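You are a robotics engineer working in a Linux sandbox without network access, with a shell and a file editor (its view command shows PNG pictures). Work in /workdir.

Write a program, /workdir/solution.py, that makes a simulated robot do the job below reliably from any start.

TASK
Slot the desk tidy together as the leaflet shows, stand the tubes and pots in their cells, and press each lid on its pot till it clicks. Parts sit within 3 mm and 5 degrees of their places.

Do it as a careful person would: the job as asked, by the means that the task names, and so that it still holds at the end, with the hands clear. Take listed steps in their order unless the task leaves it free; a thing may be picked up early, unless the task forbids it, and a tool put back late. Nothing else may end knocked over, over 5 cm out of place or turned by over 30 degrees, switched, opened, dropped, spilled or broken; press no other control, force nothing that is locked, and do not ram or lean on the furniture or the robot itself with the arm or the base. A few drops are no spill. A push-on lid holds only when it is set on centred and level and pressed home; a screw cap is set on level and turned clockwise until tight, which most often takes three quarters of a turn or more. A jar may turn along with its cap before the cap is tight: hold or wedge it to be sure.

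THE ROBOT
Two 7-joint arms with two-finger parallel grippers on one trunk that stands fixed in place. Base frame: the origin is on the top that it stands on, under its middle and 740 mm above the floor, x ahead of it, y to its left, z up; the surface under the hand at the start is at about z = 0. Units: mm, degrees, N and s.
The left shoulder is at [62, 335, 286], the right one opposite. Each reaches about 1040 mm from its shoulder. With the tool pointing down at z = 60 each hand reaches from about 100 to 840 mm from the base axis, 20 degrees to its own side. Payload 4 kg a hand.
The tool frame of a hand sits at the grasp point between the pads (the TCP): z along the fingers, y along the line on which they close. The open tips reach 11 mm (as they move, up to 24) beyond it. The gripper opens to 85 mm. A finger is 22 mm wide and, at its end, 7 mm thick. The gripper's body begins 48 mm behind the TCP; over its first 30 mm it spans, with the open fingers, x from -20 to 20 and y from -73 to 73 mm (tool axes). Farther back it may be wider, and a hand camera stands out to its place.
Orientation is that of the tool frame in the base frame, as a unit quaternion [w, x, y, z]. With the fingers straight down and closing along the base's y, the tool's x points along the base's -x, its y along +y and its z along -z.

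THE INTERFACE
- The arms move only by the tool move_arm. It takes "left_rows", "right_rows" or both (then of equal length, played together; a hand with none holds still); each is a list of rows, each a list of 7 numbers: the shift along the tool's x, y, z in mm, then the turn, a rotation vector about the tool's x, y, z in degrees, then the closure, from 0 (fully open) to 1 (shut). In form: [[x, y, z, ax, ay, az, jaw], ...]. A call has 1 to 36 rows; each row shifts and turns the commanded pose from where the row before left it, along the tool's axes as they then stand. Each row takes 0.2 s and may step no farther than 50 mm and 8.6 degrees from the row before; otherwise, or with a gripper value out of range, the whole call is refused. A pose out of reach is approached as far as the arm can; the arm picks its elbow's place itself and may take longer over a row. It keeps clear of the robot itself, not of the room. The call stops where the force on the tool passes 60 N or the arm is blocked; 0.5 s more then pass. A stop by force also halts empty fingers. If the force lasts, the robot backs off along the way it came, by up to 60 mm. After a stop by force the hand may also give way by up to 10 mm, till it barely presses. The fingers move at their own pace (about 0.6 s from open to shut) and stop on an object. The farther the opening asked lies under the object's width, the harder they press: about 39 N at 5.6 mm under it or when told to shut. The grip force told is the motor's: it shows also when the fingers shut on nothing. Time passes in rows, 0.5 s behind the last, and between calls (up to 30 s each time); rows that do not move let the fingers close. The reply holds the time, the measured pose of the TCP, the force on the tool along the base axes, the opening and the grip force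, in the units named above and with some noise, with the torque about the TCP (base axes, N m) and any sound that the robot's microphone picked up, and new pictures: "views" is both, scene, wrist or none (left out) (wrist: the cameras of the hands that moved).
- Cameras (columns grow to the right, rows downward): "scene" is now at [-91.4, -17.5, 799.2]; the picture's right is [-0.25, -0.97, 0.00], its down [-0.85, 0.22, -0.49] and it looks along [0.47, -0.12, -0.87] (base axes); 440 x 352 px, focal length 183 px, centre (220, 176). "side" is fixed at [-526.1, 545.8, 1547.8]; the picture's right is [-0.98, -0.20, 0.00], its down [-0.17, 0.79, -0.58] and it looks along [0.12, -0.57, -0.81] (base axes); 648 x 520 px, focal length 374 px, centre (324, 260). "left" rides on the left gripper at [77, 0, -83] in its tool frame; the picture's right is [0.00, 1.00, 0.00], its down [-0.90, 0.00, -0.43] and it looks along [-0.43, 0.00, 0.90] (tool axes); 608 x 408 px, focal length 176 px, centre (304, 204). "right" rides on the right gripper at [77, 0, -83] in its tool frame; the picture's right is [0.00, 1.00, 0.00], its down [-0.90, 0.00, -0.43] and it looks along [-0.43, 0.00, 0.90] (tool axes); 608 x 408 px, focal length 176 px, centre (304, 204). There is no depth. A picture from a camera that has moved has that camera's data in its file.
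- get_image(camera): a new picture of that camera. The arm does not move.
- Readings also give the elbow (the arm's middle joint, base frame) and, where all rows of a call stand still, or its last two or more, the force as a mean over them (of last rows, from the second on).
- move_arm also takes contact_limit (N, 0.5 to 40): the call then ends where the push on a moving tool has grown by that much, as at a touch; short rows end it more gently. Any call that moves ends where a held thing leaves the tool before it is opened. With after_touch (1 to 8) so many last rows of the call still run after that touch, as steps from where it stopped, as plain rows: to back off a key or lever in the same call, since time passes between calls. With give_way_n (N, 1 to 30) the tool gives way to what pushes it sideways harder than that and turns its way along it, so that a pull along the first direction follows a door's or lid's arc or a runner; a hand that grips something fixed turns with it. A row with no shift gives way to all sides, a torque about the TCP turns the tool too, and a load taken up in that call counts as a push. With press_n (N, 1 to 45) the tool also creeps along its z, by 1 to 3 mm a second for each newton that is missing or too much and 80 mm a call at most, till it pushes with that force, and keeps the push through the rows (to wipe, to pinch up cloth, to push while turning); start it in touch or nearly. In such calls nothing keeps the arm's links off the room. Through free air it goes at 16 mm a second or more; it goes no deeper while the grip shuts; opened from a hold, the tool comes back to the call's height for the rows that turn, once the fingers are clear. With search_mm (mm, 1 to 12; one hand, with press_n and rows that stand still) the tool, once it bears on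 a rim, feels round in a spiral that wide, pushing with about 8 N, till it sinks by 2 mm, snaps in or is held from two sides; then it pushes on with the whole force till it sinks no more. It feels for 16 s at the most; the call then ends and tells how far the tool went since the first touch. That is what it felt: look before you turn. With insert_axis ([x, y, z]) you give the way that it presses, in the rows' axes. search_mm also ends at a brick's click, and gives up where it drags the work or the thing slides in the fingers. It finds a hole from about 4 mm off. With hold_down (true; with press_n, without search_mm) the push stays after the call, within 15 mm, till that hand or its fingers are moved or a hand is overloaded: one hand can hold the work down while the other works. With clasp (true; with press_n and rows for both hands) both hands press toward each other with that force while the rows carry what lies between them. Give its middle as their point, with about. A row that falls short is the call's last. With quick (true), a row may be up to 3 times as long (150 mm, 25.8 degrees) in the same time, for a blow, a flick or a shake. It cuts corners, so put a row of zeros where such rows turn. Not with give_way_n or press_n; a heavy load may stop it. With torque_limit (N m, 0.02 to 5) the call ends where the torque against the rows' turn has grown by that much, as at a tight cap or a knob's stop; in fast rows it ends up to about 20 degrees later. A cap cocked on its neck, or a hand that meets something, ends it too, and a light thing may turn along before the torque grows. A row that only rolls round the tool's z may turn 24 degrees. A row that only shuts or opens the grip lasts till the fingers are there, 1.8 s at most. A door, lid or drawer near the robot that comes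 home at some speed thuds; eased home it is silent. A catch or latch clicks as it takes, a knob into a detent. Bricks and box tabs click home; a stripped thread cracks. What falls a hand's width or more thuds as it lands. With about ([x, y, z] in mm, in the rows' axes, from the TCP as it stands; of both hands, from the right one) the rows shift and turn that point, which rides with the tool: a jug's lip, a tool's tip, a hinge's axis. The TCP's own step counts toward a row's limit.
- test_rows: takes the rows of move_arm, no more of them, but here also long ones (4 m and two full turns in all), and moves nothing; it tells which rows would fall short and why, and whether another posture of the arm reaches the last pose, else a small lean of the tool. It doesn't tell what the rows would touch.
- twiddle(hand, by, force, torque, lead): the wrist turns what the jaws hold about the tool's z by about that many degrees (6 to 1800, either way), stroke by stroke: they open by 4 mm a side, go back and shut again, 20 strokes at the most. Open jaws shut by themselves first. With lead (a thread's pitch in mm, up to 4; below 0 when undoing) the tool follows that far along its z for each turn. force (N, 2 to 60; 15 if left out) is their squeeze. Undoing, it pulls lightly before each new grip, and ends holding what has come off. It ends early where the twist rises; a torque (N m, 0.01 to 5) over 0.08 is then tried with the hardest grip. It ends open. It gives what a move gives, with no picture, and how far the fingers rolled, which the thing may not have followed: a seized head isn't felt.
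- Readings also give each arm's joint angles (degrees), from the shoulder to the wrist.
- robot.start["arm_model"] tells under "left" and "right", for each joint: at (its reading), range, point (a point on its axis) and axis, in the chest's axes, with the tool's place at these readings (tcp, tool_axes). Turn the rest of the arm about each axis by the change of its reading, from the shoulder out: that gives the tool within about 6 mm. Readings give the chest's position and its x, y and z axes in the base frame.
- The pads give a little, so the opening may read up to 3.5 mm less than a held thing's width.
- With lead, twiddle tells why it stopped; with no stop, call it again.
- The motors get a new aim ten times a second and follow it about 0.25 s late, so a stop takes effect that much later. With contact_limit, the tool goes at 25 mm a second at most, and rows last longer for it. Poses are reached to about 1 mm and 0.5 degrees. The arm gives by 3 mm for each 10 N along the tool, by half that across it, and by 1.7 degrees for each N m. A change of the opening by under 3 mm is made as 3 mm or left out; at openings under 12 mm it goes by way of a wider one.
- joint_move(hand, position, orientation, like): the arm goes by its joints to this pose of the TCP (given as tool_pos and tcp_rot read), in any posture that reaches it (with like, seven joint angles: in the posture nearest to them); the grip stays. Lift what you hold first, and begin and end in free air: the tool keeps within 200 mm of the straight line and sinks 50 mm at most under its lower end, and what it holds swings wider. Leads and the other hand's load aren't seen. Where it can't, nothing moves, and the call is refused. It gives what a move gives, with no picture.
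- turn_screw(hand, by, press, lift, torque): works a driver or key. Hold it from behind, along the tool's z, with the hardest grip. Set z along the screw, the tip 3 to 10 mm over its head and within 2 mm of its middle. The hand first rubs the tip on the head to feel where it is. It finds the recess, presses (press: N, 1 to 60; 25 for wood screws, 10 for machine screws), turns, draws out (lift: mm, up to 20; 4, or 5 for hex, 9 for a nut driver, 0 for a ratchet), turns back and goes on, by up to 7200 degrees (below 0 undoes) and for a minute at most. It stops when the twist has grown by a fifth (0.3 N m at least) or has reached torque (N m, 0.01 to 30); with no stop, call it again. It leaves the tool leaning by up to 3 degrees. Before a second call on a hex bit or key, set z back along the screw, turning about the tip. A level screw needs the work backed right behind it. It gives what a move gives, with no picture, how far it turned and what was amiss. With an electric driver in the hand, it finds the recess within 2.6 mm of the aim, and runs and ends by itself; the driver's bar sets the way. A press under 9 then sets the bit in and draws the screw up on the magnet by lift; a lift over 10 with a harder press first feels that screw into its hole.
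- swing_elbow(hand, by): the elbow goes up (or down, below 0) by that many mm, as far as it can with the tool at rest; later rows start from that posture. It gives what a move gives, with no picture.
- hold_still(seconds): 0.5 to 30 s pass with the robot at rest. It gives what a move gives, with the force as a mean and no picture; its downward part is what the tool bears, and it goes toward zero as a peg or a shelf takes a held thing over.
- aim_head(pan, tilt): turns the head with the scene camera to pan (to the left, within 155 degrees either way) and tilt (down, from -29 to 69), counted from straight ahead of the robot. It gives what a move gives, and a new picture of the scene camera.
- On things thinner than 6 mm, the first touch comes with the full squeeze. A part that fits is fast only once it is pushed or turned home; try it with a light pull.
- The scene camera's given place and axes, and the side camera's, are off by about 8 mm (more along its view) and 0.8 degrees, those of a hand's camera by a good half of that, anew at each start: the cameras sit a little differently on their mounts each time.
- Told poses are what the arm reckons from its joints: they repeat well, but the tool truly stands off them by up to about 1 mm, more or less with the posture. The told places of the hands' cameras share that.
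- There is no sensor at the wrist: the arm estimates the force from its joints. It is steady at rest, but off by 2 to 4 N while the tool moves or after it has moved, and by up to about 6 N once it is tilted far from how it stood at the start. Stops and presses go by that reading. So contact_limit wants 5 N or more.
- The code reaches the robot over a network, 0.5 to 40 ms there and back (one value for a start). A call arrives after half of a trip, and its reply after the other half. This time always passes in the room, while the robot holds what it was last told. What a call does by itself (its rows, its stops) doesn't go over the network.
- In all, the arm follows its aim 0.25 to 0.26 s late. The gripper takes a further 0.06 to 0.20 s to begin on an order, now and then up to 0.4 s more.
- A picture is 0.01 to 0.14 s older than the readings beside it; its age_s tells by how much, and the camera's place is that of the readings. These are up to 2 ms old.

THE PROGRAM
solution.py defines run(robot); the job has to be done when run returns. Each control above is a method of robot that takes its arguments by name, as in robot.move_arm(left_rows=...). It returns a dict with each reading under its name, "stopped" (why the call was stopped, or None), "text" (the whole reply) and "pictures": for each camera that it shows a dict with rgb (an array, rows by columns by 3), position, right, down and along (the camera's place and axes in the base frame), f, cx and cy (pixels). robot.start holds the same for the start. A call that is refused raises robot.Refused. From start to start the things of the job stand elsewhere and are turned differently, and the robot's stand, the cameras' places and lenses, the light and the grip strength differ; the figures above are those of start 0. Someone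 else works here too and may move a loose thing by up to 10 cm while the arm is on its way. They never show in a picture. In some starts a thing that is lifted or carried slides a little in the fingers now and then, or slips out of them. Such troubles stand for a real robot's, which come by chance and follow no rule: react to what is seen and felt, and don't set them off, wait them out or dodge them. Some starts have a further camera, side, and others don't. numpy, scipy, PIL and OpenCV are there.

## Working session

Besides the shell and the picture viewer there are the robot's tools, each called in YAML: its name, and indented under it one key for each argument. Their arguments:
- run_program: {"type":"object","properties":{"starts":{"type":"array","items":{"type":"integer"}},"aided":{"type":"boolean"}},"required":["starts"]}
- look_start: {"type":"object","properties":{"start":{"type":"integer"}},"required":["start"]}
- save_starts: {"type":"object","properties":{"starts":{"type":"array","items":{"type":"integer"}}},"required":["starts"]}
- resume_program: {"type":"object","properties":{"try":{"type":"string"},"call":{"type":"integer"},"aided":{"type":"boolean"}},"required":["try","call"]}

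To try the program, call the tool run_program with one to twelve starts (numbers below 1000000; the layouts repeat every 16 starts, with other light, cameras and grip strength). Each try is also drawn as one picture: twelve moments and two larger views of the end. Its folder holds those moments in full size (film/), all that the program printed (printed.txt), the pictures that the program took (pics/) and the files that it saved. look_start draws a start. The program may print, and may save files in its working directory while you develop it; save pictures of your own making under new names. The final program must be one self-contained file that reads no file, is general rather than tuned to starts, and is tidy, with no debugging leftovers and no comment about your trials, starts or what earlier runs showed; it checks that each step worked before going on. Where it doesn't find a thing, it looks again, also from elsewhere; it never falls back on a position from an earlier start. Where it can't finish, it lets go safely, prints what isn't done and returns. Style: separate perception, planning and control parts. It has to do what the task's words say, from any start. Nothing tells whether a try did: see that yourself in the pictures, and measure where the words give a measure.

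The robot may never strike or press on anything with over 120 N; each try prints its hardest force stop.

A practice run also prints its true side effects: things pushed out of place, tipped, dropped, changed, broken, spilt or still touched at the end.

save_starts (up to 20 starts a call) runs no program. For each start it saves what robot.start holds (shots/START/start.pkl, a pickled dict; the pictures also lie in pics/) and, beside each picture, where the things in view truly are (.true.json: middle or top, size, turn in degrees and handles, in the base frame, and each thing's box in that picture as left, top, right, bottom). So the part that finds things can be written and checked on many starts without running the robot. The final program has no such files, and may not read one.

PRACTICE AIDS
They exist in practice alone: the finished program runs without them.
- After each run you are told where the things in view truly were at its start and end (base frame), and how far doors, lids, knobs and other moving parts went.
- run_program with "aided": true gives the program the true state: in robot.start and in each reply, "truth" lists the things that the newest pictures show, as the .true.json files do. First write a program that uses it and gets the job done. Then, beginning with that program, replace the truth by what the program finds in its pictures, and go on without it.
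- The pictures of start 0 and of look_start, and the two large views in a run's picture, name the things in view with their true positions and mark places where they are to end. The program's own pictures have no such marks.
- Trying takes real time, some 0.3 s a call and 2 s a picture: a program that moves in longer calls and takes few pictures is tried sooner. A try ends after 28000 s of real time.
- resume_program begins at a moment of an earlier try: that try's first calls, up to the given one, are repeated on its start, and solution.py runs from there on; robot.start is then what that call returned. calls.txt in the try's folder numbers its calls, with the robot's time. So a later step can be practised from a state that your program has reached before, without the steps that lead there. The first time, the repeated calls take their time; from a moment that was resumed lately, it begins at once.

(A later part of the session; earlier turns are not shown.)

View /workdir/pics/m.png

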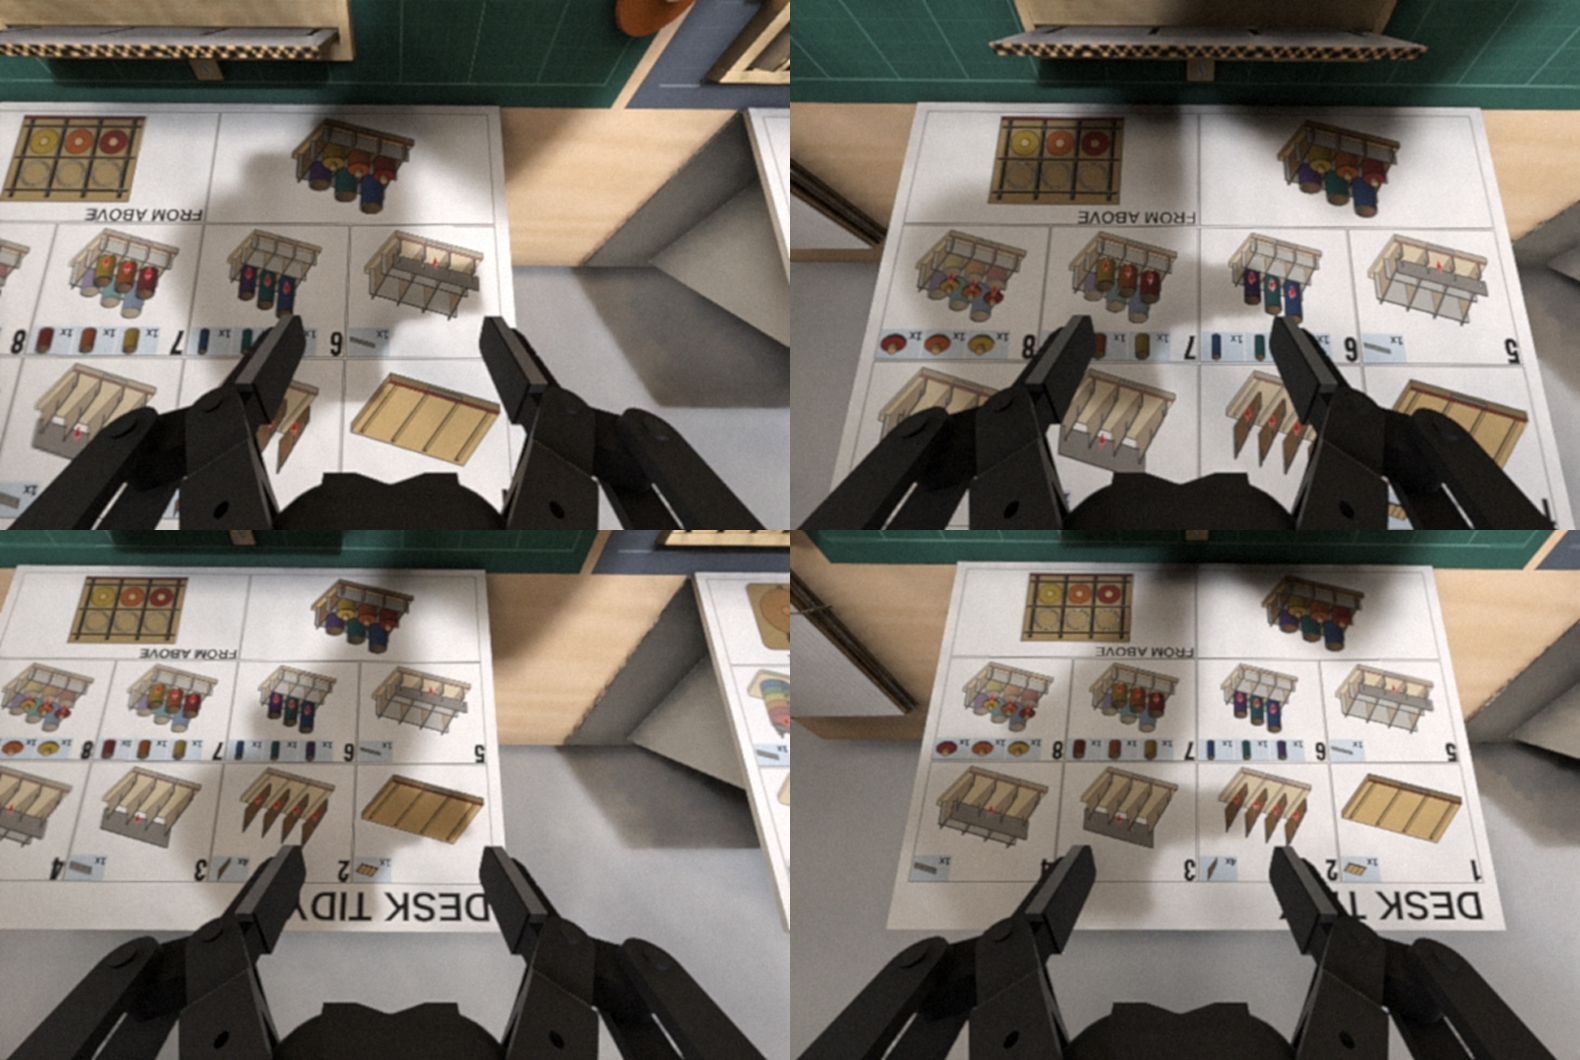

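```bash
cd /workdir && cat > dev/t.py <<'E'
from dv import *
import re
def scene_at(run,i):
    sc=Scene(); 
    for l in open(rundir(run)+'/log.txt'):
        m=re.match(r'\d+ v(\d+)\s+inspect (.*?) s\d',l)
        if m and int(m[1])<=i:
            p=next(p for p in PARTS if p.name==m[2]); sc.fitted[p]=p.home
    return sc
if __name__=='__main__':
  for run in [(13,35),(13,34),(13,39)]:
    V=views(run)
    for side in('left','right'):
      idx=[i for i,v in enumerate(V) if v.side==side and i>65 and (v.tag.startswith('track<install') and v.opening>20 or v.tag.startswith('views_from<overview<do'))]
      for i in idx:
        v=V[i]; sc=scene_at(run,i)
        t=[t for t in v.truth if t['name']=='grooved base']
        if not t: continue
        sc.base=level(*t[0]['centre'][:2],0,t[0]['yaw'])
        bl=sc.solids(); pan=[(p,p.home) for p in sc.fitted if isinstance(p,Panel)]
        a=fit_edges([v],tidy_edges(sc),sc.base,(3,3,0,0,0,1),(4,3,2),bl)
        b=fit_edges([v],None,sc.base,(3,3,0,0,0,1),(4,3,2),bl,panels=pan)
        c=fit_edges([v],None,sc.base,(3,3,3,0,0,1),(4,3,2),bl,panels=pan)
        print(run[1],side[0],i,'cam',sc.base.local(v.camera.pos).round(),'edges',a.count(),sc.base.local(a.pose.pos)[:2].round(1),'flutes',b.count(),sc.base.local(b.pose.pos)[:2].round(1),'free z',sc.base.local(c.pose.pos).round(1))
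E
python3 dev/t.py
```

```text
35 l 114 cam [128.  14. 278.] edges 90 [-1.  -0.5] flutes 69 [-1.5 -0.7] free z [-1.5 -0.1  0.3]
35 l 120 cam [ 51.  36. 278.] edges 52 [ 0.  -0.6] flutes 83 [-1.3 -0.8] free z [ 0.  0. -0.]
35 l 126 cam [-14.  43. 279.] edges 60 [ 0.  -0.2] flutes 68 [-1.3 -0.6] free z [0. 0. 0.]
35 l 127 cam [ 64.  31. 309.] edges 82 [-1.2 -0.4] flutes 85 [-1.3 -0.6] free z [0. 0. 0.]
35 l 128 cam [-31.  66. 309.] edges 54 [-0.7  0. ] flutes 69 [-0.9 -0.7] free z [-1.  -0.   0.1]
35 l 129 cam [-67. -30. 309.] edges 123 [-0.7 -0.4] flutes 80 [-0.9 -0.6] free z [-0.9 -0.6 -0.2]
35 r 70 cam [ 55. -51. 317.] edges 106 [-2.3 -0.8] flutes 126 [-2.3 -0.9] free z [-2.3 -0.9 -0.3]
35 r 73 cam [ 53. -52. 272.] edges 103 [ 0.  -1.1] flutes 125 [-2.4 -1.4] free z [-2.5 -1.3 -0.5]
35 r 77 cam [ 74.  11. 330.] edges 111 [ 0.  -0.9] flutes 98 [-2.2 -1.1] free z [-2.3  0.2 -0.8]
35 r 80 cam [ 75.  13. 272.] edges 54 [-2.5 -0.9] flutes 109 [-1.9 -1. ] free z [-2.  -1.1 -0.9]
35 r 84 cam [ 20.  26. 341.] edges 90 [-2.1 -0.7] flutes 108 [-2.3 -0.9] free z [-2.3 -1.  -1. ]
35 r 87 cam [ 20.  27. 271.] edges 85 [ 0.  -0.8] flutes 102 [-2.2 -0.8] free z [-2.1  0.2 -0.7]
35 r 91 cam [  52. -108.  300.] edges 106 [-0. -1.] flutes 81 [-1.7 -1.3] free z [-1.8 -1.2 -0.4]
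35 r 94 cam [  53. -108.  270.] edges 99 [-0.  -1.2] flutes 101 [-2.1 -1.4] free z [-2.1 -1.4 -0.2]
35 r 98 cam [ 48. -89. 300.] edges 106 [-0.  -1.1] flutes 80 [-1.9 -1.2] free z [-1.9 -1.1 -0.6]
35 r 101 cam [ 49. -89. 272.] edges 106 [-0. -1.] flutes 90 [-2.  -1.2] free z [-2.  -1.1 -0.4]
35 r 105 cam [-137.  -95.  263.] edges 123 [-3.3 -0.3] flutes 71 [-1.6 -0.6] free z [0. 0. 0.]
35 r 108 cam [-138.  -96.  233.] edges 132 [-3.7 -0.4] flutes 62 [-1.5 -0.7] free z [-0. -0.  0.]
34 l 92 cam [  54. -109.  294.] edges 113 [0.8 0.9] flutes 73 [-0.7  0.6] free z [ 0.2 -0.1  2.6]
34 l 95 cam [  53. -109.  267.] edges 107 [0.5 0.8] flutes 97 [-0.2  0.6] free z [ 0.1 -0.1  2.3]
34 l 121 cam [ -30. -101.  266.] edges 84 [0.6 0.5] flutes 76 [0.  0.5] free z [ 0.1 -0.1  2.5]
34 r 71 cam [ 56. 106. 317.] edges 79 [1.3 0.9] flutes 84 [ 0.3 -0.1] free z [0.5 0.2 0.6]
34 r 74 cam [ 55. 108. 270.] edges 68 [0.1 1.7] flutes 97 [0.3 0.1] free z [0.3 0.1 0.1]
34 r 78 cam [ 76.  58. 328.] edges 89 [1.  0.9] flutes 77 [0.7 0.1] free z [0.5 0.3 1.1]
34 r 81 cam [ 73.  57. 271.] edges 77 [0.6 1.1] flutes 73 [0.1 0.1] free z [0.1 0.1 0.6]
34 r 85 cam [ 22.  28. 341.] edges 94 [0.3 0.6] flutes 101 [0.1 0.2] free z [0.1 0.2 0.4]
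34 r 88 cam [ 22.  28. 272.] edges 82 [0.1 0.3] flutes 92 [-0.1  0. ] free z [-0.1  0.1  0.7]
34 r 99 cam [-50.  32. 300.] edges 76 [-0.   0.9] flutes 71 [0.1 0.2] free z [0.1 0.2 0.4]
34 r 102 cam [-51.  33. 270.] edges 53 [1.8 1. ] flutes 69 [0.2 0.1] free z [0.3 0.1 0.1]
34 r 106 cam [ -5.  32. 299.] edges 65 [-0.  1.] flutes 70 [0.1 0.3] free z [-0.   0.8 -0.3]
34 r 109 cam [ -6.  32. 271.] edges 47 [-0.  1.] flutes 65 [0.2 0.3] free z [0.2 0.4 0.3]
34 r 115 cam [ 95.  40. 272.] edges 70 [0.7 0.8] flutes 62 [0.1 0. ] free z [0. 0. 0.]
34 r 127 cam [-56.  49. 272.] edges 52 [-0.  1.] flutes 56 [0.4 0.2] free z [ 0.4  0.2 -0. ]
34 r 128 cam [-50.  48. 305.] edges 62 [-0.   1.2] flutes 60 [0.6 0.3] free z [0.6 0.4 1. ]
34 r 129 cam [ 47.  50. 305.] edges 83 [0.7 1. ] flutes 64 [0.4 0.1] free z [0.4 0.1 0.2]
34 r 130 cam [ 51. -47. 304.] edges 86 [ 0.8 -0.9] flutes 72 [0.3 0.1] free z [0.3 0.1 0.7]
39 l 68 cam [ 54. 113. 315.] edges 76 [0.4 2.6] flutes 93 [1.6 0.7] free z [1.8 1.  0.9]
39 l 71 cam [ 52. 115. 269.] edges 74 [0.  3.4] flutes 109 [1.3 0.4] free z [1.4 0.6 0.5]
```

```bash
cd /workdir && python3 - <<'E'
import re
def sub(f,a,b,n=1):
    s=open(f).read(); assert s.count(a)>=1,(f,a); open(f,'w').write(s.replace(a,b) if n==0 else s.replace(a,b,n))
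S='dev/src/'
sub(S+'00_head.py',"from scipy.optimize import least_squares\n","")
sub(S+'10_kit.py','''COLOURS = {"purple": (278.0, 40.0), "teal": (187.0, 15.0), "blue": (218.0, 17.0),
           "yellow": (51.0, 14.0), "orange": (24.0, 10.0), "red": (1.0, 12.0)}''','''COLOURS = {"purple": (280.0, 48.0), "teal": (179.0, 22.0), "blue": (216.0, 17.0),
           "yellow": (52.0, 15.0), "orange": (25.0, 11.0), "red": (3.0, 12.0)}''')
sub(S+'10_kit.py','GROOVE_FLOOR = 6.0\n','GROOVE_FLOOR = 7.0\n')
sub(S+'10_kit.py','RACK_TOP = 14.0\n','RACK_TOP = 14.0\nRACK_FLOOR = 6.0\n')
sub(S+'10_kit.py','/ 2), 0.0, GROOVE_FLOOR)','/ 2), 0.0, RACK_FLOOR)')
sub(S+'10_kit.py','(("yellow", 1), ("orange", 0), ("red", -1))','(("red", -1), ("orange", 0), ("yellow", 1))')
sub(S+'20_view.py','''FLAT = (60.0''','''def robust_minimum(misfits, values, slack, scale):
    """The values, each within about its slack of zero, that make most of the misfits smaller than the scale."""
    prior = (0.5 / np.array(slack)) ** 2
    for _ in range(2):
        errors = misfits(values)
        slopes = np.array([misfits(values + step) - errors for step in 0.01 * np.eye(len(values))]) / 0.01
        change = np.zeros(len(values))
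        for width in scale * np.array([2.0, 2.0, 1.5, 1.0, 1.0, 1.0, 1.0, 1.0]):
            weighted = slopes / (1.0 + ((errors + change @ slopes) / width) ** 2)
            change = -np.linalg.solve(weighted @ slopes.T + np.diag(prior), weighted @ errors + prior * values)
        values = values + change
    return values


FLAT = (60.0''')
sub(S+'20_view.py','''        return np.concatenate([match.misfit(pose) for match in matches] + [0.5 * values / slack[loose]])''','''        return np.concatenate([match.misfit(pose) for match in matches])''')
sub(S+'20_view.py','''least_squares(misfits, change, loss="cauchy", f_scale=reach / 4, max_nfev=25, xtol=1e-4).x''','''robust_minimum(misfits, change, slack[loose], reach / 4)''')
sub(S+'25_base.py','''values = least_squares(lambda v: np.r_[misfits(v), 0.3 * v / slack], values, loss="soft_l1", f_scale=scale).x''','''values = robust_minimum(misfits, values, 1.6 * slack, scale)''')
sub(S+'25_base.py','for scale in (2.0, 0.5, 0.4)','for scale in (3.0, 0.8, 0.6)')
E
cat > dev/t2.py <<'E'
from dv import *
import time
for run in [(13,33),(13,34),(13,35),(13,39),(12,16),(12,20),(12,21),(12,28)]:
    V=views(run)
    for a in (0,8):
        old=V[a].mount
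        for v in V[a:a+8]: v.remount(CAMERA_MOUNT)
        t0=time.time()
        b=max((find_bare_base(v) for v in V[a:a+2]),key=Fit.count)
        m,f=calibrate(V[a+2:a+8],b.pose); d=old.inverse()@m
        t=[t for t in V[a+3].truth if t['name']=='grooved base'][0]
        print(run,V[a].side,f"{b.share():.2f} {f.share():.2f}",d.pos.round(1),turn_vector(d.rot).round(2),f.pose.local(t['centre']).round(1),round(time.time()-t0,1))
E
python3 dev/t2.py; python3 dev/t.py | head -18
```

```text
(13, 33) right 1.00 0.94 [ 0.3 -0.3 -6.8] [-0.62 -0.06 -0.04] [0.8 1.3 0.3] 1.2
(13, 33) left 1.00 0.90 [ 0.6 -2.   4.2] [-0.02 -0.19  0.34] [-0.4 -0.5 11.8] 1.3
(13, 34) right 0.88 0.91 [-0.   0.4 -0.9] [ 0.    0.02 -0.05] [-0.5 -0.1  6.9] 1.3
(13, 34) left 0.99 0.94 [ 0.   0.5 -2.7] [-0.12 -0.02  0.  ] [-0.6  0.3  3.5] 1.3
(13, 35) right 0.98 0.98 [0.  0.  0.1] [ 0.01 -0.    0.01] [1.8 0.4 9.5] 1.3
(13, 35) left 0.96 0.93 [ 0.1 -2.8  5.6] [-0.12  0.02 -0.13] [ 0.5 -0.1 14.8] 1.3
(13, 39) right 1.00 0.99 [-0.   0.1 -1.2] [-0.08  0.01 -0.01] [-0.2  0.4  7. ] 1.3
(13, 39) left 1.00 0.97 [ 0. -0. -0.] [ 0.   -0.01  0.01] [-0.1 -0.4  8.3] 1.2
(12, 16) right 0.98 0.90 [-0.2  1.  -1.9] [ 0.02  0.05 -0.07] [0.5 1.5 5.3] 1.2
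(12, 16) left 0.97 0.85 [-0.4  1.3 -5.1] [-0.17  0.07 -0.07] [0.  0.2 2.7] 1.2
(12, 20) right 0.85 0.90 [-0.9 -0.2 -5.3] [-0.54  0.27 -0.35] [0.2 0.3 0.7] 1.2
(12, 20) left 0.85 0.84 [-0.3  1.3 -6.1] [-0.26  0.08 -0.17] [-0.4  0.8  1.9] 1.2
(12, 21) right 1.00 0.98 [-0.   0.2 -0.5] [-0.01  0.   -0.01] [ 0.2 -0.   7.7] 1.2
(12, 21) left 1.00 0.86 [-0.7  2.8 -8.1] [-0.22  0.31 -0.77] [ 1.1 -0.4 -1.1] 1.3
(12, 28) right 1.00 0.99 [ 0.1 -0.2  0.8] [ 0.03 -0.02  0.01] [-1.2  0.1  8.6] 1.3
(12, 28) left 1.00 0.81 [ -2.8   7.2 -15.3] [-0.17  1.04 -1.94] [ 0.   0.7 -8.7] 1.3
35 l 114 cam [128.  14. 278.] edges 88 [-1.  -0.5] flutes 73 [-1.3 -0.7] free z [-1.5 -0.7 -0.7]
35 l 120 cam [ 51.  36. 278.] edges 50 [ 0.  -0.6] flutes 85 [-1.3 -0.8] free z [-1.3 -0.8 -1.3]
35 l 126 cam [-14.  43. 279.] edges 60 [ 0.  -0.2] flutes 69 [-1.4 -0.6] free z [ 0. -0.  0.]
35 l 127 cam [ 64.  31. 309.] edges 82 [-1.2 -0.4] flutes 87 [-1.3 -0.6] free z [-1.3 -0.6 -1.2]
35 l 128 cam [-31.  66. 309.] edges 54 [-0.6  0. ] flutes 70 [-1.  -0.7] free z [-0.9 -0.9 -0.9]
35 l 129 cam [-67. -30. 309.] edges 123 [-0.7 -0.4] flutes 80 [-1.  -0.6] free z [-0.9 -0.6 -0.6]
35 r 70 cam [ 55. -51. 317.] edges 105 [-2.2 -0.8] flutes 129 [-2.1 -0.9] free z [-2.2 -0.8 -0.7]
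35 r 73 cam [ 53. -52. 272.] edges 103 [ 0.  -1.1] flutes 126 [-2.1 -1.4] free z [-2.4 -1.2 -0.9]
35 r 77 cam [ 74.  11. 330.] edges 110 [ 0.  -0.9] flutes 99 [-2.  -1.2] free z [-2.3  0.4 -1.5]
35 r 80 cam [ 75.  13. 272.] edges 53 [-2.5 -0.9] flutes 107 [-1.7 -1. ] free z [-1.9  0.3 -1.3]
35 r 84 cam [ 20.  26. 341.] edges 86 [ 0.  -0.7] flutes 110 [-2.3 -1. ] free z [-2.3  0.3 -1.2]
35 r 87 cam [ 20.  27. 271.] edges 85 [ 0.  -0.8] flutes 98 [-2.1 -0.8] free z [-2.1  0.4 -1.5]
35 r 91 cam [  52. -108.  300.] edges 106 [-0. -1.] flutes 81 [-1.6 -1.3] free z [-1.5  0.1 -0.2]
35 r 94 cam [  53. -108.  270.] edges 99 [-0.  -1.2] flutes 103 [-1.9 -1.4] free z [-2.1 -1.1 -0.9]
35 r 98 cam [ 48. -89. 300.] edges 106 [-0.  -1.1] flutes 80 [-1.9 -1.2] free z [-1.9  0.3 -1. ]
35 r 101 cam [ 49. -89. 272.] edges 106 [-0. -1.] flutes 91 [-1.9 -1.2] free z [-2.   0.2 -0.9]
35 r 105 cam [-137.  -95.  263.] edges 123 [-3.3 -0.3] flutes 70 [-1.8 -0.6] free z [-1.3 -0.3 -1.4]
35 r 108 cam [-138.  -96.  233.] edges 132 [-3.7 -0.4] flutes 64 [-1.9 -0.7] free z [-1.4 -0.3 -1.3]
```

```bash
cd /workdir && cat > dev/t2.py <<'E'
from t import *
V=views((13,35))
for i in (126,77):
    v=V[i]; sc=scene_at((13,35),i)
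    t=[t for t in v.truth if t['name']=='grooved base'][0]
    sc.base=level(*t['centre'][:2],0,t['yaw'])
    bl=sc.solids(); pan=[(p,p.home) for p in sc.fitted if isinstance(p,Panel)]
    for R in [(4,),(4,3),(4,3,2)]:
        c=fit_edges([v],None,sc.base,(3,3,3,0,0,1),R,bl,panels=pan)
        print(i,R,sc.base.local(c.pose.pos),[(len(m.edges),m.expected) for m in c.matches],[np.median(m.misfit(c.pose)).round(1) for m in c.matches if len(m.edges)])
E
python3 dev/t2.py
```

```text
126 (4,) [-1.37 -0.64 -1.8 ] [(4, 7), (16, 17), (14, 14), (6, 6), (24, 24), (13, 13), (9, 9)] [np.float64(0.2), np.float64(-0.1), np.float64(-0.1), np.float64(0.4), np.float64(-0.0), np.float64(-0.1), np.float64(0.4)]
126 (4, 3) [-0.79  0.88 -3.43] [(0, 0), (1, 1), (2, 2), (1, 1), (0, 0), (0, 0), (0, 0)] [np.float64(0.1), np.float64(-0.3), np.float64(0.9)]
126 (4, 3, 2) [ 0. -0.  0.] [(0, 0), (0, 0), (0, 0), (0, 0), (0, 0), (1, 1), (0, 0)] [np.float64(0.0)]
77 (4,) [-2.21 -1.27 -1.86] [(10, 17), (13, 17), (16, 17), (16, 17), (17, 24), (23, 24), (23, 24)] [np.float64(-0.0), np.float64(0.1), np.float64(-0.0), np.float64(0.1), np.float64(-0.1), np.float64(-0.1), np.float64(-0.0)]
77 (4, 3) [-2.28  0.38 -1.55] [(10, 15), (9, 15), (15, 15), (16, 16), (0, 0), (0, 0), (0, 0)] [np.float64(0.1), np.float64(0.1), np.float64(-0.2), np.float64(0.1)]
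77 (4, 3, 2) [-2.32  0.37 -1.47] [(9, 12), (8, 16), (16, 16), (14, 15), (0, 0), (0, 0), (0, 0)] [np.float64(0.1), np.float64(0.0), np.float64(-0.0), np.float64(-0.0)]
```

```bash
cd /workdir && cat > dev/ed.py <<'E'
S='/workdir/dev/src/'
import glob
def sub(f,a,b,n=1):
    f=glob.glob(S+f+'*')[0] if not f.startswith('/') else f
    s=open(f).read(); assert s.count(a)>=1,(f,a); assert n==0 or s.count(a)==1,('many',f,a); open(f,'w').write(s.replace(a,b))
def cut(f,a,b,new=''):
    """replace from the start of a up to (not including) b"""
    f=glob.glob(S+f+'*')[0] if not f.startswith('/') else f
    s=open(f).read(); assert s.count(a)==1,(f,a,s.count(a)); i=s.index(a); j=len(s) if b is None else s.index(b,i+1); open(f,'w').write(s[:i]+new+s[j:])
E
cd dev && python3 - <<'E'
from ed import *
sub('00',"from scipy.spatial import ConvexHull","from scipy.optimize import least_squares\nfrom scipy.spatial import ConvexHull")
cut('20','def robust_minimum','FLAT = (60')
sub('20','''        return np.concatenate([match.misfit(pose) for match in matches])''','''        return np.concatenate([match.misfit(pose) for match in matches] + [0.5 * values / slack[loose]])''')
sub('20','''robust_minimum(misfits, change, slack[loose], reach / 4)''','''least_squares(misfits, change, loss="cauchy", f_scale=reach / 4, max_nfev=25, xtol=1e-4).x''')
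sub('25','''values = robust_minimum(misfits, values, 1.6 * slack, scale)''','''values = least_squares(lambda v: np.r_[misfits(v), 0.3 * v / slack], values, loss="soft_l1", f_scale=scale).x''')
sub('25','for scale in (3.0, 0.8, 0.6)','for scale in (2.0, 0.5, 0.4)')
E
cd ..; cat > dev/t2.py <<'E'
from t import *
ims=[]
for run,i in [((13,35),126),((13,35),127),((13,35),129),((13,34),128),((13,34),129),((13,34),130)]:
    V=views(run); v=V[i]
    t=[t for t in v.truth if t['name']=='grooved base'][0]
    B=level(*t['centre'][:2],0,t['yaw'])
    ims.append(flat(v,B@level(0,0,82),(-100,100),(-70,70),res=3.2,gain=1.4,grid=0))
save('/workdir/pics/m.png',ims,2)
E
python3 dev/t2.py
```

```text
(no output)
```

View /workdir/pics/m.png

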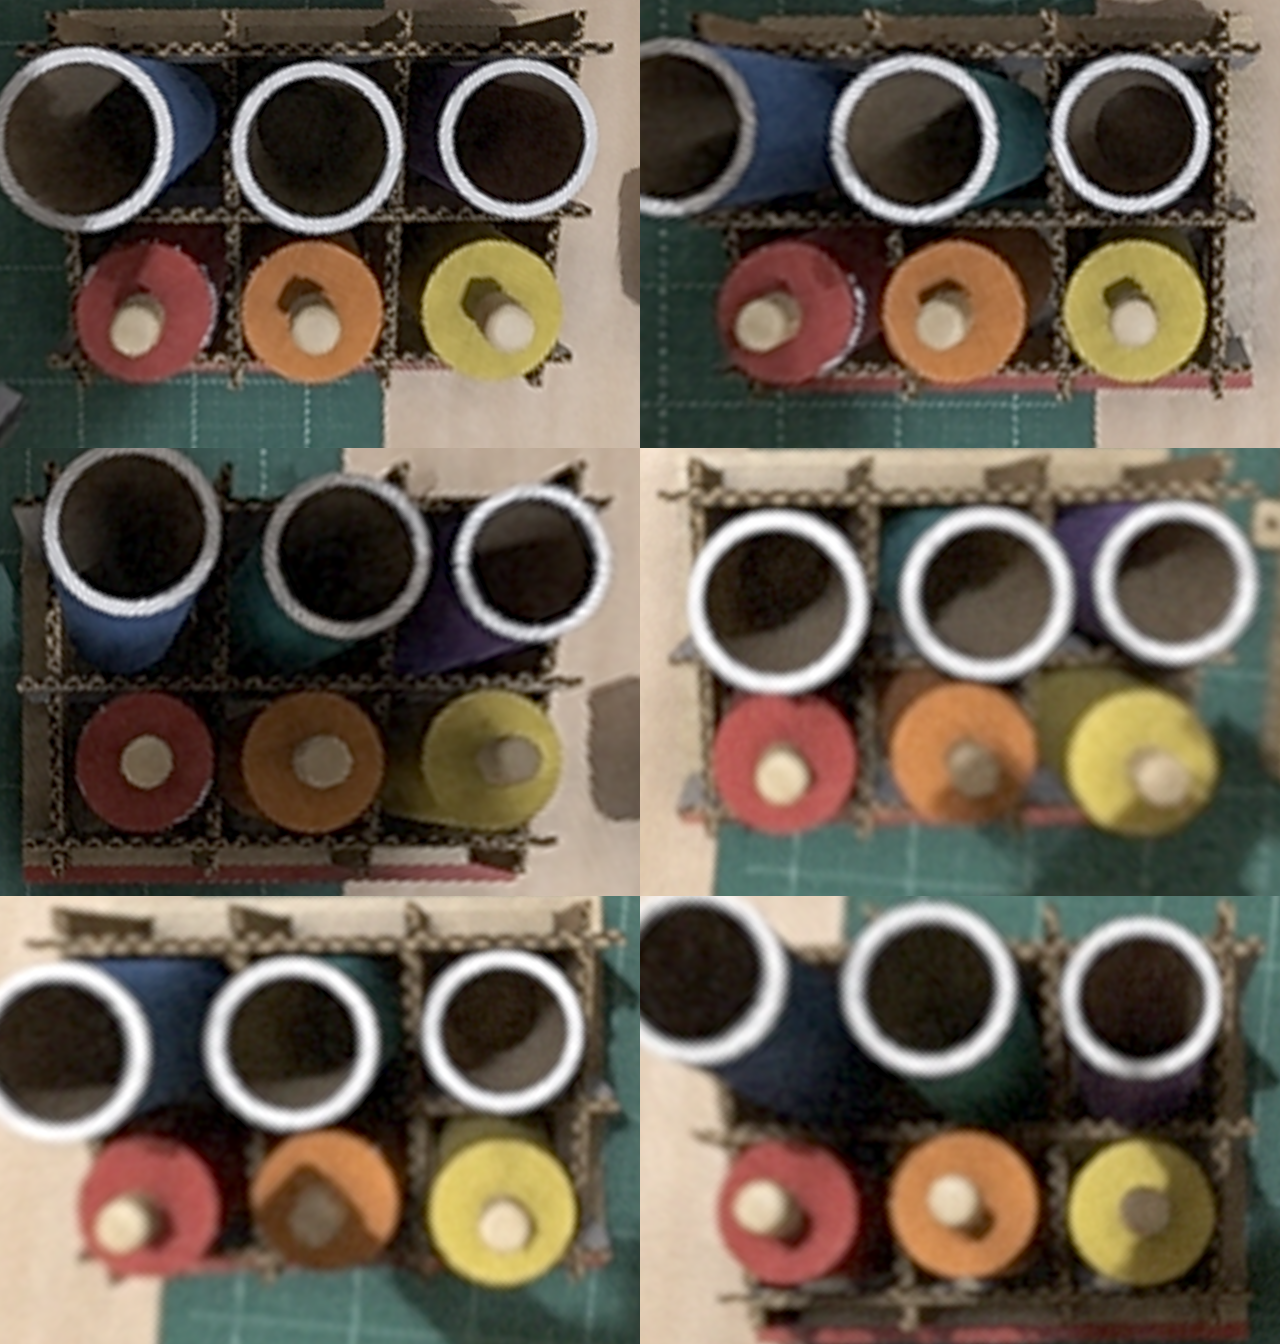

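```bash
cd /workdir/dev && python3 - <<'E'
from ed import *
sub('35','''COLUMN_RADIUS = 52.0''','''SWINGING_HEIGHT = TALLEST + 100.0
COLUMN_RADIUS = 52.0''')
sub('35','''def calibration_poses(''','''def overhead(arm, target):
    """A tool pose that has the camera straight above the target, with the wrist turned little."""
    def above(heading):
        tool = pointing_down([*target[:2], max(LOOKING_HEIGHT, target[2] + 70.0)], heading)
        return tool.shifted(-CAMERA_MOUNT.pos[0] * tool.rot[:, 0])

    def cost(tool):
        roll = arm.roll(tool)
        return 4.0 * apart(tool, kept_off(arm, tool)) + abs(roll - arm.joints[6]) + 10.0 * max(0.0, abs(roll) - 150.0)

    return kept_off(arm, min((above(arm.aim.heading + spin) for spin in range(0, 360, 15)), key=cost))


def calibration_poses(''')
cut('40','    def swing_to(',None,'''    def swing_to(self, goal):
        """Goes to a pose in free air by the joints, which also brings a strayed elbow back up."""
        joints = self.posture(goal)
        if joints is not None:
            x, y, z, w = Rotation.from_matrix(goal.rot).as_quat()
            with contextlib.suppress(self.robot.Refused):
                self.reply = self.robot.joint_move(hand=self.side, position=goal.pos.tolist(),
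                                                   orientation=[w, x, y, z], like=joints.tolist())
                self.aim = self.pose

    def travel(self, goal, height, load=0.0):
        """Goes over to the goal, at the height at least.  Returns why it didn't get there, or None.

        `load` tells how far a held part hangs below the fingers."""
        swing = not load and (apart(self.aim, goal) > 220.0 or abs(self.joints[2]) > 25.0)
        for _ in range(3):
            if swing:
                start, end = (pose.at_height(max(pose.pos[2], SWINGING_HEIGHT + load)) for pose in (self.aim, goal))
                self.move(start)
                self.swing_to(kept_off(self, end))
            stopped = self.follow(route(self, goal, height))
            swing = stopped == "fell short"
            if not swing:
                break
        return stopped


''')
sub('00','import itertools\n','import contextlib\nimport itertools\n')
sub('25','''    return fit_edges(views, tidy_edges(scene), guess, (2, 2, 0, 0, 0, 1), reaches, blockers, panels=panels)
''','''    edges = None if grid_only and len(panels) == len(SLOPING + SLOTTED) else tidy_edges(scene)
    return fit_edges(views, edges, guess, (2, 2, 0, 0, 0, 1), reaches, blockers, panels=panels)
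''')
sub('25','reaches=(4, 3, 2)):\n    """The base\'s pose near','reaches=(4, 3, 2), grid_only=False):\n    """The base\'s pose near')
sub('28','''        slip = panel_slip if isinstance(self.part, Panel) else round_slip
        self.grasp = slip(self.part, self.taken.inverse(), self.reference, view).inverse()
''','''        if isinstance(self.part, Panel):
            self.grasp = panel_slip(self.part, self.taken.inverse(), self.reference, view).inverse()
''')
sub('50','''        stopped = self.arm.travel(goal, height)
''','''        stopped = self.arm.travel(goal, height, self.hold.grasp.pos[2] if self.hold else 0.0)
''')
cut('50','    def confirm(','    # ----- taking a part','''    def sight(self, part, views):
        """Where the views show a loose part, about where it was; None if it isn't there."""
        scene = self.scene
        if isinstance(part, Panel):
            rack = next(rack for rack in RACKS if part in rack.panels)
            fit = fit_rack(views, rack, scene.racks[rack], [panel for panel in rack.panels if panel in scene.loose])
            seat = fit.pose @ rack.seat(part) if fit.share() > 0.4 else scene.loose[part]
            own = fit_standing_panel(views, part, seat)
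            note('confirm', part, fit, own)
            return seat if own.share() > 0.25 else None
        sighting = sight_round(views, part, scene.loose[part], scene.solids(but=[part]))
        if sighting.sureness <= SURE:
            sighting = find_round(views[-1:], part, around(scene.loose[part].pos, 130.0), scene)
        note('confirm', part, sighting)
        return sighting.pose if sighting.sureness > SURE else None

    def track(self, trifle=0.0):
        """Looks how the held part sits in the fingers, and where the tidy is; a shift under `trifle` is ignored."""
        view = self.arm.look()
        self.check_hold()
        scene, blockers = self.scene, []
        if self.hold:
            self.hold.update(view)
            blockers = [self.hold.solid(view.tool)]
        fit = fit_tidy([view], scene, scene.base, blockers)
        note('track', self, fit)
        if fit.share() < 0.45:
            fit = find_tidy([view], scene, blockers)
            note('refound', self, fit)
        if fit.share() >= 0.45 and fit.count() > 25 and apart(fit.pose, scene.base) >= trifle:
            scene.base = fit_tidy([view], scene, fit.pose, blockers, (2, 2), grid_only=True).pose
        return view

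''')
cut('50','            views = [arm.look()]\n','            note(\'missed\'','''            views = [arm.look()]
            seen = self.sight(part, views)
            if not seen:
                if isinstance(part, Panel):
                    raise Stuck(f"the {part.name} is not in its rack")
                self.search_for(part)
                continue
            scene.loose[part] = seen
            if apart(seen, planned_at) > 8.0:
                continue
            goal = grip_pose()
            above = goal.shifted(28.0 * UP)
            arm.move(above)
            arm.settle(above)
            touched = arm.guide(above, straight(above, goal, 5.0), contact_limit=8.0)
            still = self.sight(part, (views if isinstance(part, Panel) else []) + [arm.look()])
            if still and not touched and apart(still, seen) < 4.0:
                arm.grip(gripping_opening(part))
                note('grip', self)
                if abs(arm.opening - part.width) < 2.5:
                    taken = spun(scene.loose.pop(part), plan.spin_from).inverse() @ arm.pose
                    taken.pos[0 if isinstance(part, Panel) else 1] = 0.0
                    self.hold = Hold(part, taken, taken, arm.look())
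                    return plan
''')
sub('35','''def release_opening(''','''def gripping_opening(part):
    return part.width - 4.0 if isinstance(part, Cup) else 0.0


def release_opening(''')
cut('50','    def hover(',None,'''    def carry_over(self, target):
        """Carries the held part to above its place, and looks there how things stand."""
        height = TALLEST + 15.0 + self.hold.grasp.pos[2]
        for _ in range(3):
            goal = self.tool_for(target).at_height(height)
            self.go(goal, height)
            self.track()
            if apart(self.tool_for(target), goal) < 15.0:
                break

    def hover(self, pose):
        """Brings the held part exactly to a pose in the base's frame, after a last look.  Returns the tool's pose."""
        for _ in range(3):
            self.carry_over(pose)
            self.arm.move(self.tool_for(pose.shifted(UP)))
            before = self.scene.base
            self.track(trifle=5.0)
            if self.scene.base is before:
                break
        goal = self.tool_for(pose)
        self.arm.move(goal)
        self.arm.settle(goal, 0.3)
        self.check_hold()
        return goal

    def seated(self, target):
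        """Whether the held part has gone all the way down, and a panel level too."""
        self.hold.update(self.arm.look())
        self.check_hold()
        shift, tilt = self.misplacement(target)
        note('seated', self, shift, tilt)
        return shift[2] < 2.2 and tilt < 2.0 if isinstance(self.hold.part, Panel) else shift[2] < 15.0

    def slot_sloping(self, panel, target):
        for aside in (0.0, 0.0, 1.5, -1.5, 3.0, -3.0):
            dip, rest = tilt_in(panel, self.hold, aside)
            start = self.hover(dip[0])
            trim = start.inverse() @ self.arm.aim
            if not self.arm.follow([self.tool_for(pose) @ trim for pose in dip[1:]], contact_limit=6.0):
                self.arm.follow([self.tool_for(pose) @ trim for pose in rest], contact_limit=8.0)
                if self.seated(target):
                    return True
            note('retry', self)
            self.arm.move(self.arm.aim.shifted(14.0 * UP), 4.0)
        return False

    def lower_in(self, part, target):
        for aside in ((0, 0), (0, 0), (1, 0), (-1, 0), (0, 1), (0, -1)):
            pose = target @ level(*(1.5 if isinstance(part, Panel) else 4.0) * np.array(aside), 0.0)
            start = self.hover(pose.shifted(entry_height(part) * UP))
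            self.arm.guide(start, straight(start, self.tool_for(pose.shifted(-5.0 * UP)), 4.0), contact_limit=8.0)
            if self.seated(target):
                return True
            self.arm.move(self.arm.aim.at_height(start.pos[2]), 8.0)
        return False

    def press_on(self, lid, target):
        for _ in range(3):
            pose = Pose(self.scene.fitted[lid.pot].pos + (lid.pot.height - PLUG) * UP, target.rot)
            start = self.hover(pose.shifted(entry_height(lid) * UP))
            self.arm.guide(start, straight(start, self.tool_for(pose.shifted(-3.0 * UP)), 2.0), contact_limit=8.0)
            self.check_hold()
            note('touch', self, self.misplacement(pose))
            for options in ({}, {"search_mm": 5.0}):
                self.arm.follow([self.arm.aim] * 10, press_n=28.0, **options)
                note('press', self, self.misplacement(pose))
                if self.arm.heard("snap", "click"):
                    self.arm.move(self.arm.aim.shifted(6.0 * UP), 3.0)
                    return True
            self.arm.move(self.arm.aim.at_height(start.pos[2]), 4.0)
        return False

    def let_go(self, part):
        """Opens the fingers and draws back.  Returns where the tool stood, in the base's frame."""
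        self.hold = None
        self.arm.grip(release_opening(part))
        stood = self.scene.base.inverse() @ self.arm.pose
        self.arm.move(self.arm.aim.shifted(25.0 * UP), 8.0)
        self.arm.move(self.arm.aim.at_height(LOOKING_HEIGHT + 20.0))
        return stood

    def inspect(self, part):
        """Looks straight down on a fitted part.  Returns its pose in the base's frame; None if it isn't at its place."""
        scene = self.scene
        self.go(overhead(self.arm, (scene.base @ part.home).apply(part.height * UP)))
        views = [self.track()]
        guess, blockers = scene.base @ part.home, scene.solids(but=[part])
        if isinstance(part, Panel):
            fit = fit_standing_panel(views, part, guess, blockers)
        else:
            fit = fit_round(views, part, guess, blockers, (6, 3, 2))
        pose = scene.base.inverse() @ fit.pose
        note('inspect', self, part, fit, pose)
        return pose if fit.share() > 0.4 else None

    def centre(self, part, stood):
        """Shifts a cup, or a pot by its lid's knob, to the middle of its cell.

        It is gripped again just where the tool stood when it was let go, so only the shift need be exact."""
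        for tries_left in range(3, -1, -1):
            pose = self.inspect(part)
            if not pose:
                raise Stuck(f"the {part.name} is not in its place")
            self.scene.fitted[part] = pose
            if apart(pose, part.home) < CENTRED or not tries_left:
                return
            arm, tool = self.arm, self.scene.base @ stood
            above = tool.shifted(28.0 * UP)
            self.go(above)
            arm.settle(above, 0.3)
            arm.guide(above, straight(above, tool, 5.0), contact_limit=8.0)
            arm.settle(tool, 0.3)
            arm.grip(gripping_opening(part))
            shift = self.scene.base.rot @ (part.home.pos - pose.pos)
            arm.follow([arm.aim.shifted(2.0 * UP), *[arm.aim.shifted(2.0 * UP + shift)] * 2, arm.aim.shifted(shift)])
            note('shifted', self, shift)
            stood = self.let_go(part)

    def install(self, part):
        plan = self.take(part)
        target = spun(part.home, plan.spin_to)
        self.arm.move(self.arm.aim.shifted(15.0 * UP), 5.0)
        fitting = self.slot_sloping if part in SLOPING else self.press_on if part in LIDS else self.lower_in
        if not fitting(part, target):
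            raise Stuck(f"the {part.name} would not go in")
        stood = self.let_go(part)
        self.scene.fitted[part] = part.home
        if isinstance(part, Panel):
            self.inspect(part)
        else:
            self.centre(part, stood)

    def do(self):
        self.survey()
        for part in PARTS:
            try:
                self.install(part)
            except Dropped:
                note('DROPPED', self)
                self.scene.loose[part] = self.hold.pose(self.arm.pose).at_height(0.0)
                self.hold = None
                self.overview(self.scene.loose[part].pos)
                note('lies', self, part)
                if isinstance(part, Panel):
                    raise Stuck("dropped")
                self.search_for(part)
                self.install(part)
        for part in TUBES + LIDS:
            self.inspect(part)
        self.go(survey_poses(self.arm)[1])


def run(robot):
    job = Job(robot)
    try:
        job.do()
    except Stuck as trouble:
        print("Not finished:", trouble)
''')
sub('50','SURE = 0.22\n','SURE = 0.22\nCENTRED = 1.3\n')
cut('/workdir/dev/rec.py','_re=Arm.raise_elbow','_NAME=','''_sw=Arm.swing_to
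def _rec_sw(self,goal):
    j=self.joints; t=self.reply['time']; _sw(self,goal)
    if abs(self.joints[2])>12 or self.reply['stopped'] or self.reply['time']==t: log('   swing',j.round(),'->',self.joints.round(),self.pose.pos-goal.pos,round(self.reply['time']-t,1),self.reply['stopped'])
Arm.swing_to=_rec_sw
''')
E
cd ..; dev/build.sh dev/rec.py; grep -n "heard\|snap" runs/013_start35/calls.txt | head -3
```

```text
1634 solution.py
```

```bash
cd /workdir/dev && python3 - <<'E'
from ed import *
sub('40','''    def heard(self, *sounds):
        return any(sound in line for line in self.reply["text"].splitlines() if "heard" in line for sound in sounds)
''','''    def press(self, force, **options):
        """Presses straight down and eases off again.  Returns whether a click was heard."""
        self.follow([self.aim] * 10, press_n=force, **options)
        sounds = " ".join(line for line in self.reply["text"].splitlines() if "heard" in line)
        self.aim = self.pose.shifted(-GIVE * max(0.0, self.force[2]) * UP)
        self.move(self.pose, 4.0)
        return "snap" in sounds or "click" in sounds
''')
sub('40','class Arm:\n','GIVE = 0.38\n\n\nclass Arm:\n')
sub('50','''                self.arm.follow([self.arm.aim] * 10, press_n=28.0, **options)
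                note('press', self, self.misplacement(pose))
                if self.arm.heard("snap", "click"):
                    self.arm.move(self.arm.aim.shifted(6.0 * UP), 3.0)
                    return True
''','''                clicked = self.arm.press(28.0, **options)
                note('press', self, self.misplacement(pose))
                if clicked:
                    return True
''')
E
cd ..; dev/build.sh dev/rec.py
```

```text
1641 solution.py
```

run_program:
  starts: [40,41,42,43]
  aided: true

```text
start 40: the program ran to its end; ended at 694 s after 474 calls; force stops 0; side effects: none; picture: runs/014_start40/film.png
truly, at the start (base frame, mm): grooved base middle [202.0, 18.0, 8.0], turned 117.0 degrees; sloping panel middle [355.0, 263.0, 43.0], turned -90.0 degrees; sloping panel middle [355.0, 229.0, 43.0], turned -90.0 degrees; sloping panel middle [355.0, 195.0, 43.0], turned -90.0 degrees; sloping panel middle [355.0, 161.0, 43.0], turned -90.0 degrees; low slotted panel middle [436.0, 0.0, 23.0], turned -90.0 degrees; medium slotted panel middle [470.0, 0.0, 30.0], turned -90.0 degrees; tall slotted panel middle [504.0, 0.0, 37.0], turned -90.0 degrees; blue pen tube middle [513.0, -268.0, 56.0], turned -125.0 degrees; teal pen tube middle [496.0, -161.0, 50.0], turned 161.0 degrees; purple pen tube middle [376.0, -147.0, 44.0], turned -110.0 degrees; red little pot middle [375.0, 86.0, 31.0], turned -72.0 degrees; orange little pot middle [296.0, -193.0, 31.0], turned -15.0 degrees; yellow little pot middle [336.0, -293.0, 31.0], turned 27.0 degrees; red pot lid middle [175.0, 219.0, 13.0], turned -20.0 degrees; orange pot lid middle [420.0, 308.0, 13.0], turned -66.0 degrees
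truly, at the end (base frame, mm): grooved base middle [199.0, 16.0, 8.0], turned 117.0 degrees; sloping panel middle [237.0, -59.0, 44.0], turned 117.0 degrees; sloping panel middle [212.0, -9.0, 44.0], turned 117.0 degrees; sloping panel middle [186.0, 40.0, 44.0], turned 117.0 degrees; sloping panel middle [161.0, 90.0, 44.0], turned 117.0 degrees; low slotted panel middle [249.0, 41.0, 32.0], turned 117.0 degrees; medium slotted panel middle [199.0, 16.0, 39.0], turned 117.0 degrees; tall slotted panel middle [150.0, -10.0, 46.0], turned 117.0 degrees; blue pen tube middle [201.0, -48.0, 71.0], turned -37.0 degrees; teal pen tube middle [175.0, 2.0, 65.0], turned -141.0 degrees; purple pen tube middle [149.0, 52.0, 59.0], turned -73.0 degrees; red little pot middle [251.0, -23.0, 46.0], turned -74.0 degrees; orange little pot middle [224.0, 27.0, 46.0], turned 61.0 degrees; yellow little pot middle [199.0, 77.0, 46.0], turned 93.0 degrees; red pot lid middle [251.0, -23.0, 84.0], turned -42.0 degrees; orange pot lid middle [420.0, 308.0, 13.0], turned -66.0 degrees
Not finished: the orange pot lid could not be taken
time 693.8 views 126

start 41: the program ran to its end; ended at 716 s after 537 calls; force stops 0; side effects: none; picture: runs/014_start41/film.png
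truly, at the start (base frame, mm): grooved base middle [327.0, -75.0, 8.0], turned -94.0 degrees; sloping panel middle [355.0, 163.0, 43.0], turned -90.0 degrees; sloping panel middle [355.0, 129.0, 43.0], turned -90.0 degrees; sloping panel middle [355.0, 95.0, 43.0], turned -90.0 degrees; sloping panel middle [355.0, 61.0, 43.0], turned -90.0 degrees; low slotted panel middle [436.0, -100.0, 23.0], turned -90.0 degrees; medium slotted panel middle [470.0, -100.0, 30.0], turned -90.0 degrees; tall slotted panel middle [504.0, -100.0, 37.0], turned -90.0 degrees; blue pen tube middle [486.0, -276.0, 56.0], turned -76.0 degrees; teal pen tube middle [270.0, -322.0, 50.0], turned 73.0 degrees; purple pen tube middle [361.0, -226.0, 44.0], turned -154.0 degrees; red little pot middle [198.0, -233.0, 31.0], turned -57.0 degrees; orange little pot middle [161.0, -131.0, 31.0], turned -34.0 degrees; yellow little pot middle [402.0, -354.0, 31.0], turned 113.0 degrees; red pot lid middle [115.0, -1.0, 13.0], turned 41.0 degrees; orange pot lid middle [476.0, 77.0, 13.0], turned 81.0 degrees
truly, at the end (base frame, mm): grooved base middle [328.0, -74.0, 8.0], turned -95.0 degrees; sloping panel middle [334.0, 9.0, 44.0], turned -95.0 degrees; sloping panel middle [330.0, -47.0, 44.0], turned -95.0 degrees; sloping panel middle [326.0, -102.0, 44.0], turned -95.0 degrees; sloping panel middle [321.0, -158.0, 44.0], turned -95.0 degrees; low slotted panel middle [272.0, -70.0, 32.0], turned -94.0 degrees; medium slotted panel middle [328.0, -75.0, 39.0], turned -94.0 degrees; tall slotted panel middle [383.0, -79.0, 46.0], turned -94.0 degrees; blue pen tube middle [360.0, -20.0, 71.0], turned -39.0 degrees; teal pen tube middle [356.0, -75.0, 65.0], turned 158.0 degrees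; purple pen tube middle [352.0, -132.0, 59.0], turned 142.0 degrees; red little pot middle [305.0, -17.0, 46.0], turned -61.0 degrees; orange little pot middle [301.0, -74.0, 46.0], turned 3.0 degrees; yellow little pot middle [297.0, -128.0, 46.0], turned 146.0 degrees; red pot lid middle [305.0, -17.0, 84.0], turned 28.0 degrees; orange pot lid middle [301.0, -74.0, 84.0], turned 87.0 degrees
time 716.0 views 139

start 42: the program ran to its end; ended at 626 s after 464 calls; force stops 0; side effects: none; picture: runs/014_start42/film.png
truly, at the start (base frame, mm): grooved base middle [333.0, 15.0, 8.0], turned -88.0 degrees; sloping panel middle [355.0, 263.0, 43.0], turned -90.0 degrees; sloping panel middle [355.0, 229.0, 43.0], turned -90.0 degrees; sloping panel middle [355.0, 195.0, 43.0], turned -90.0 degrees; sloping panel middle [355.0, 161.0, 43.0], turned -90.0 degrees; low slotted panel middle [436.0, 0.0, 23.0], turned -90.0 degrees; medium slotted panel middle [470.0, 0.0, 30.0], turned -90.0 degrees; tall slotted panel middle [504.0, 0.0, 37.0], turned -90.0 degrees; blue pen tube middle [333.0, -306.0, 56.0], turned -151.0 degrees; teal pen tube middle [411.0, -260.0, 50.0], turned 49.0 degrees; purple pen tube middle [100.0, 87.0, 44.0], turned -77.0 degrees; red little pot middle [166.0, -59.0, 31.0], turned -156.0 degrees; orange little pot middle [288.0, -179.0, 31.0], turned -42.0 degrees; yellow little pot middle [98.0, -147.0, 31.0], turned 44.0 degrees; red pot lid middle [200.0, 109.0, 13.0], turned 15.0 degrees; orange pot lid middle [383.0, -166.0, 13.0], turned -162.0 degrees
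truly, at the end (base frame, mm): grooved base middle [335.0, 15.0, 8.0], turned -88.0 degrees; sloping panel middle [332.0, 99.0, 44.0], turned -88.0 degrees; sloping panel middle [334.0, 43.0, 44.0], turned -88.0 degrees; sloping panel middle [336.0, -13.0, 44.0], turned -88.0 degrees; sloping panel middle [338.0, -69.0, 44.0], turned -88.0 degrees; low slotted panel middle [279.0, 13.0, 32.0], turned -88.0 degrees; medium slotted panel middle [335.0, 15.0, 39.0], turned -88.0 degrees; tall slotted panel middle [391.0, 17.0, 46.0], turned -88.0 degrees; blue pen tube middle [361.0, 73.0, 71.0], turned -99.0 degrees; teal pen tube middle [363.0, 17.0, 65.0], turned 87.0 degrees; purple pen tube middle [365.0, -40.0, 59.0], turned 25.0 degrees; red little pot middle [306.0, 71.0, 46.0], turned -174.0 degrees; orange little pot middle [308.0, 12.0, 46.0], turned 30.0 degrees; yellow little pot middle [310.0, -41.0, 46.0], turned 66.0 degrees; red pot lid middle [306.0, 71.0, 84.0], turned 19.0 degrees; orange pot lid middle [308.0, 12.0, 84.0], turned -161.0 degrees
time 626.3 views 131

start 43: the program ran to its end; ended at 221 s after 141 calls; force stops 0; side effects: none; picture: runs/014_start43/film.png
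truly, at the start (base frame, mm): grooved base middle [310.0, -54.0, 8.0], turned -86.0 degrees; sloping panel middle [355.0, 213.0, 43.0], turned -90.0 degrees; sloping panel middle [355.0, 179.0, 43.0], turned -90.0 degrees; sloping panel middle [355.0, 145.0, 43.0], turned -90.0 degrees; sloping panel middle [355.0, 111.0, 43.0], turned -90.0 degrees; low slotted panel middle [436.0, -50.0, 23.0], turned -90.0 degrees; medium slotted panel middle [470.0, -50.0, 30.0], turned -90.0 degrees; tall slotted panel middle [504.0, -50.0, 37.0], turned -90.0 degrees; blue pen tube middle [574.0, -342.0, 56.0], turned -114.0 degrees; teal pen tube middle [470.0, -226.0, 50.0], turned -97.0 degrees; purple pen tube middle [375.0, -238.0, 44.0], turned -7.0 degrees; red little pot middle [168.0, -248.0, 31.0], turned 24.0 degrees; orange little pot middle [164.0, -167.0, 31.0], turned 118.0 degrees; yellow little pot middle [495.0, -314.0, 31.0], turned -78.0 degrees; red pot lid middle [124.0, 59.0, 13.0], turned -70.0 degrees; orange pot lid middle [478.0, 91.0, 13.0], turned -90.0 degrees
truly, at the end (base frame, mm): grooved base middle [312.0, -54.0, 8.0], turned -86.0 degrees; sloping panel middle [307.0, 30.0, 44.0], turned -86.0 degrees; sloping panel middle [311.0, -26.0, 44.0], turned -86.0 degrees; sloping panel middle [314.0, -82.0, 44.0], turned -86.0 degrees; sloping panel middle [356.0, 145.0, 18.0], turned 126.0 degrees; low slotted panel middle [436.0, -50.0, 23.0], turned -90.0 degrees; medium slotted panel middle [470.0, -50.0, 30.0], turned -90.0 degrees; tall slotted panel middle [504.0, -50.0, 37.0], turned -90.0 degrees; blue pen tube middle [574.0, -342.0, 56.0], turned -114.0 degrees; teal pen tube middle [470.0, -226.0, 50.0], turned -97.0 degrees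; purple pen tube middle [375.0, -238.0, 44.0], turned -7.0 degrees; red little pot middle [168.0, -248.0, 31.0], turned 24.0 degrees; orange little pot middle [164.0, -167.0, 31.0], turned 118.0 degrees; yellow little pot middle [495.0, -314.0, 31.0], turned -78.0 degrees; red pot lid middle [124.0, 59.0, 13.0], turned -70.0 degrees; orange pot lid middle [478.0, 91.0, 13.0], turned -90.0 degrees
Not finished: dropped
time 221.3 views 43
```

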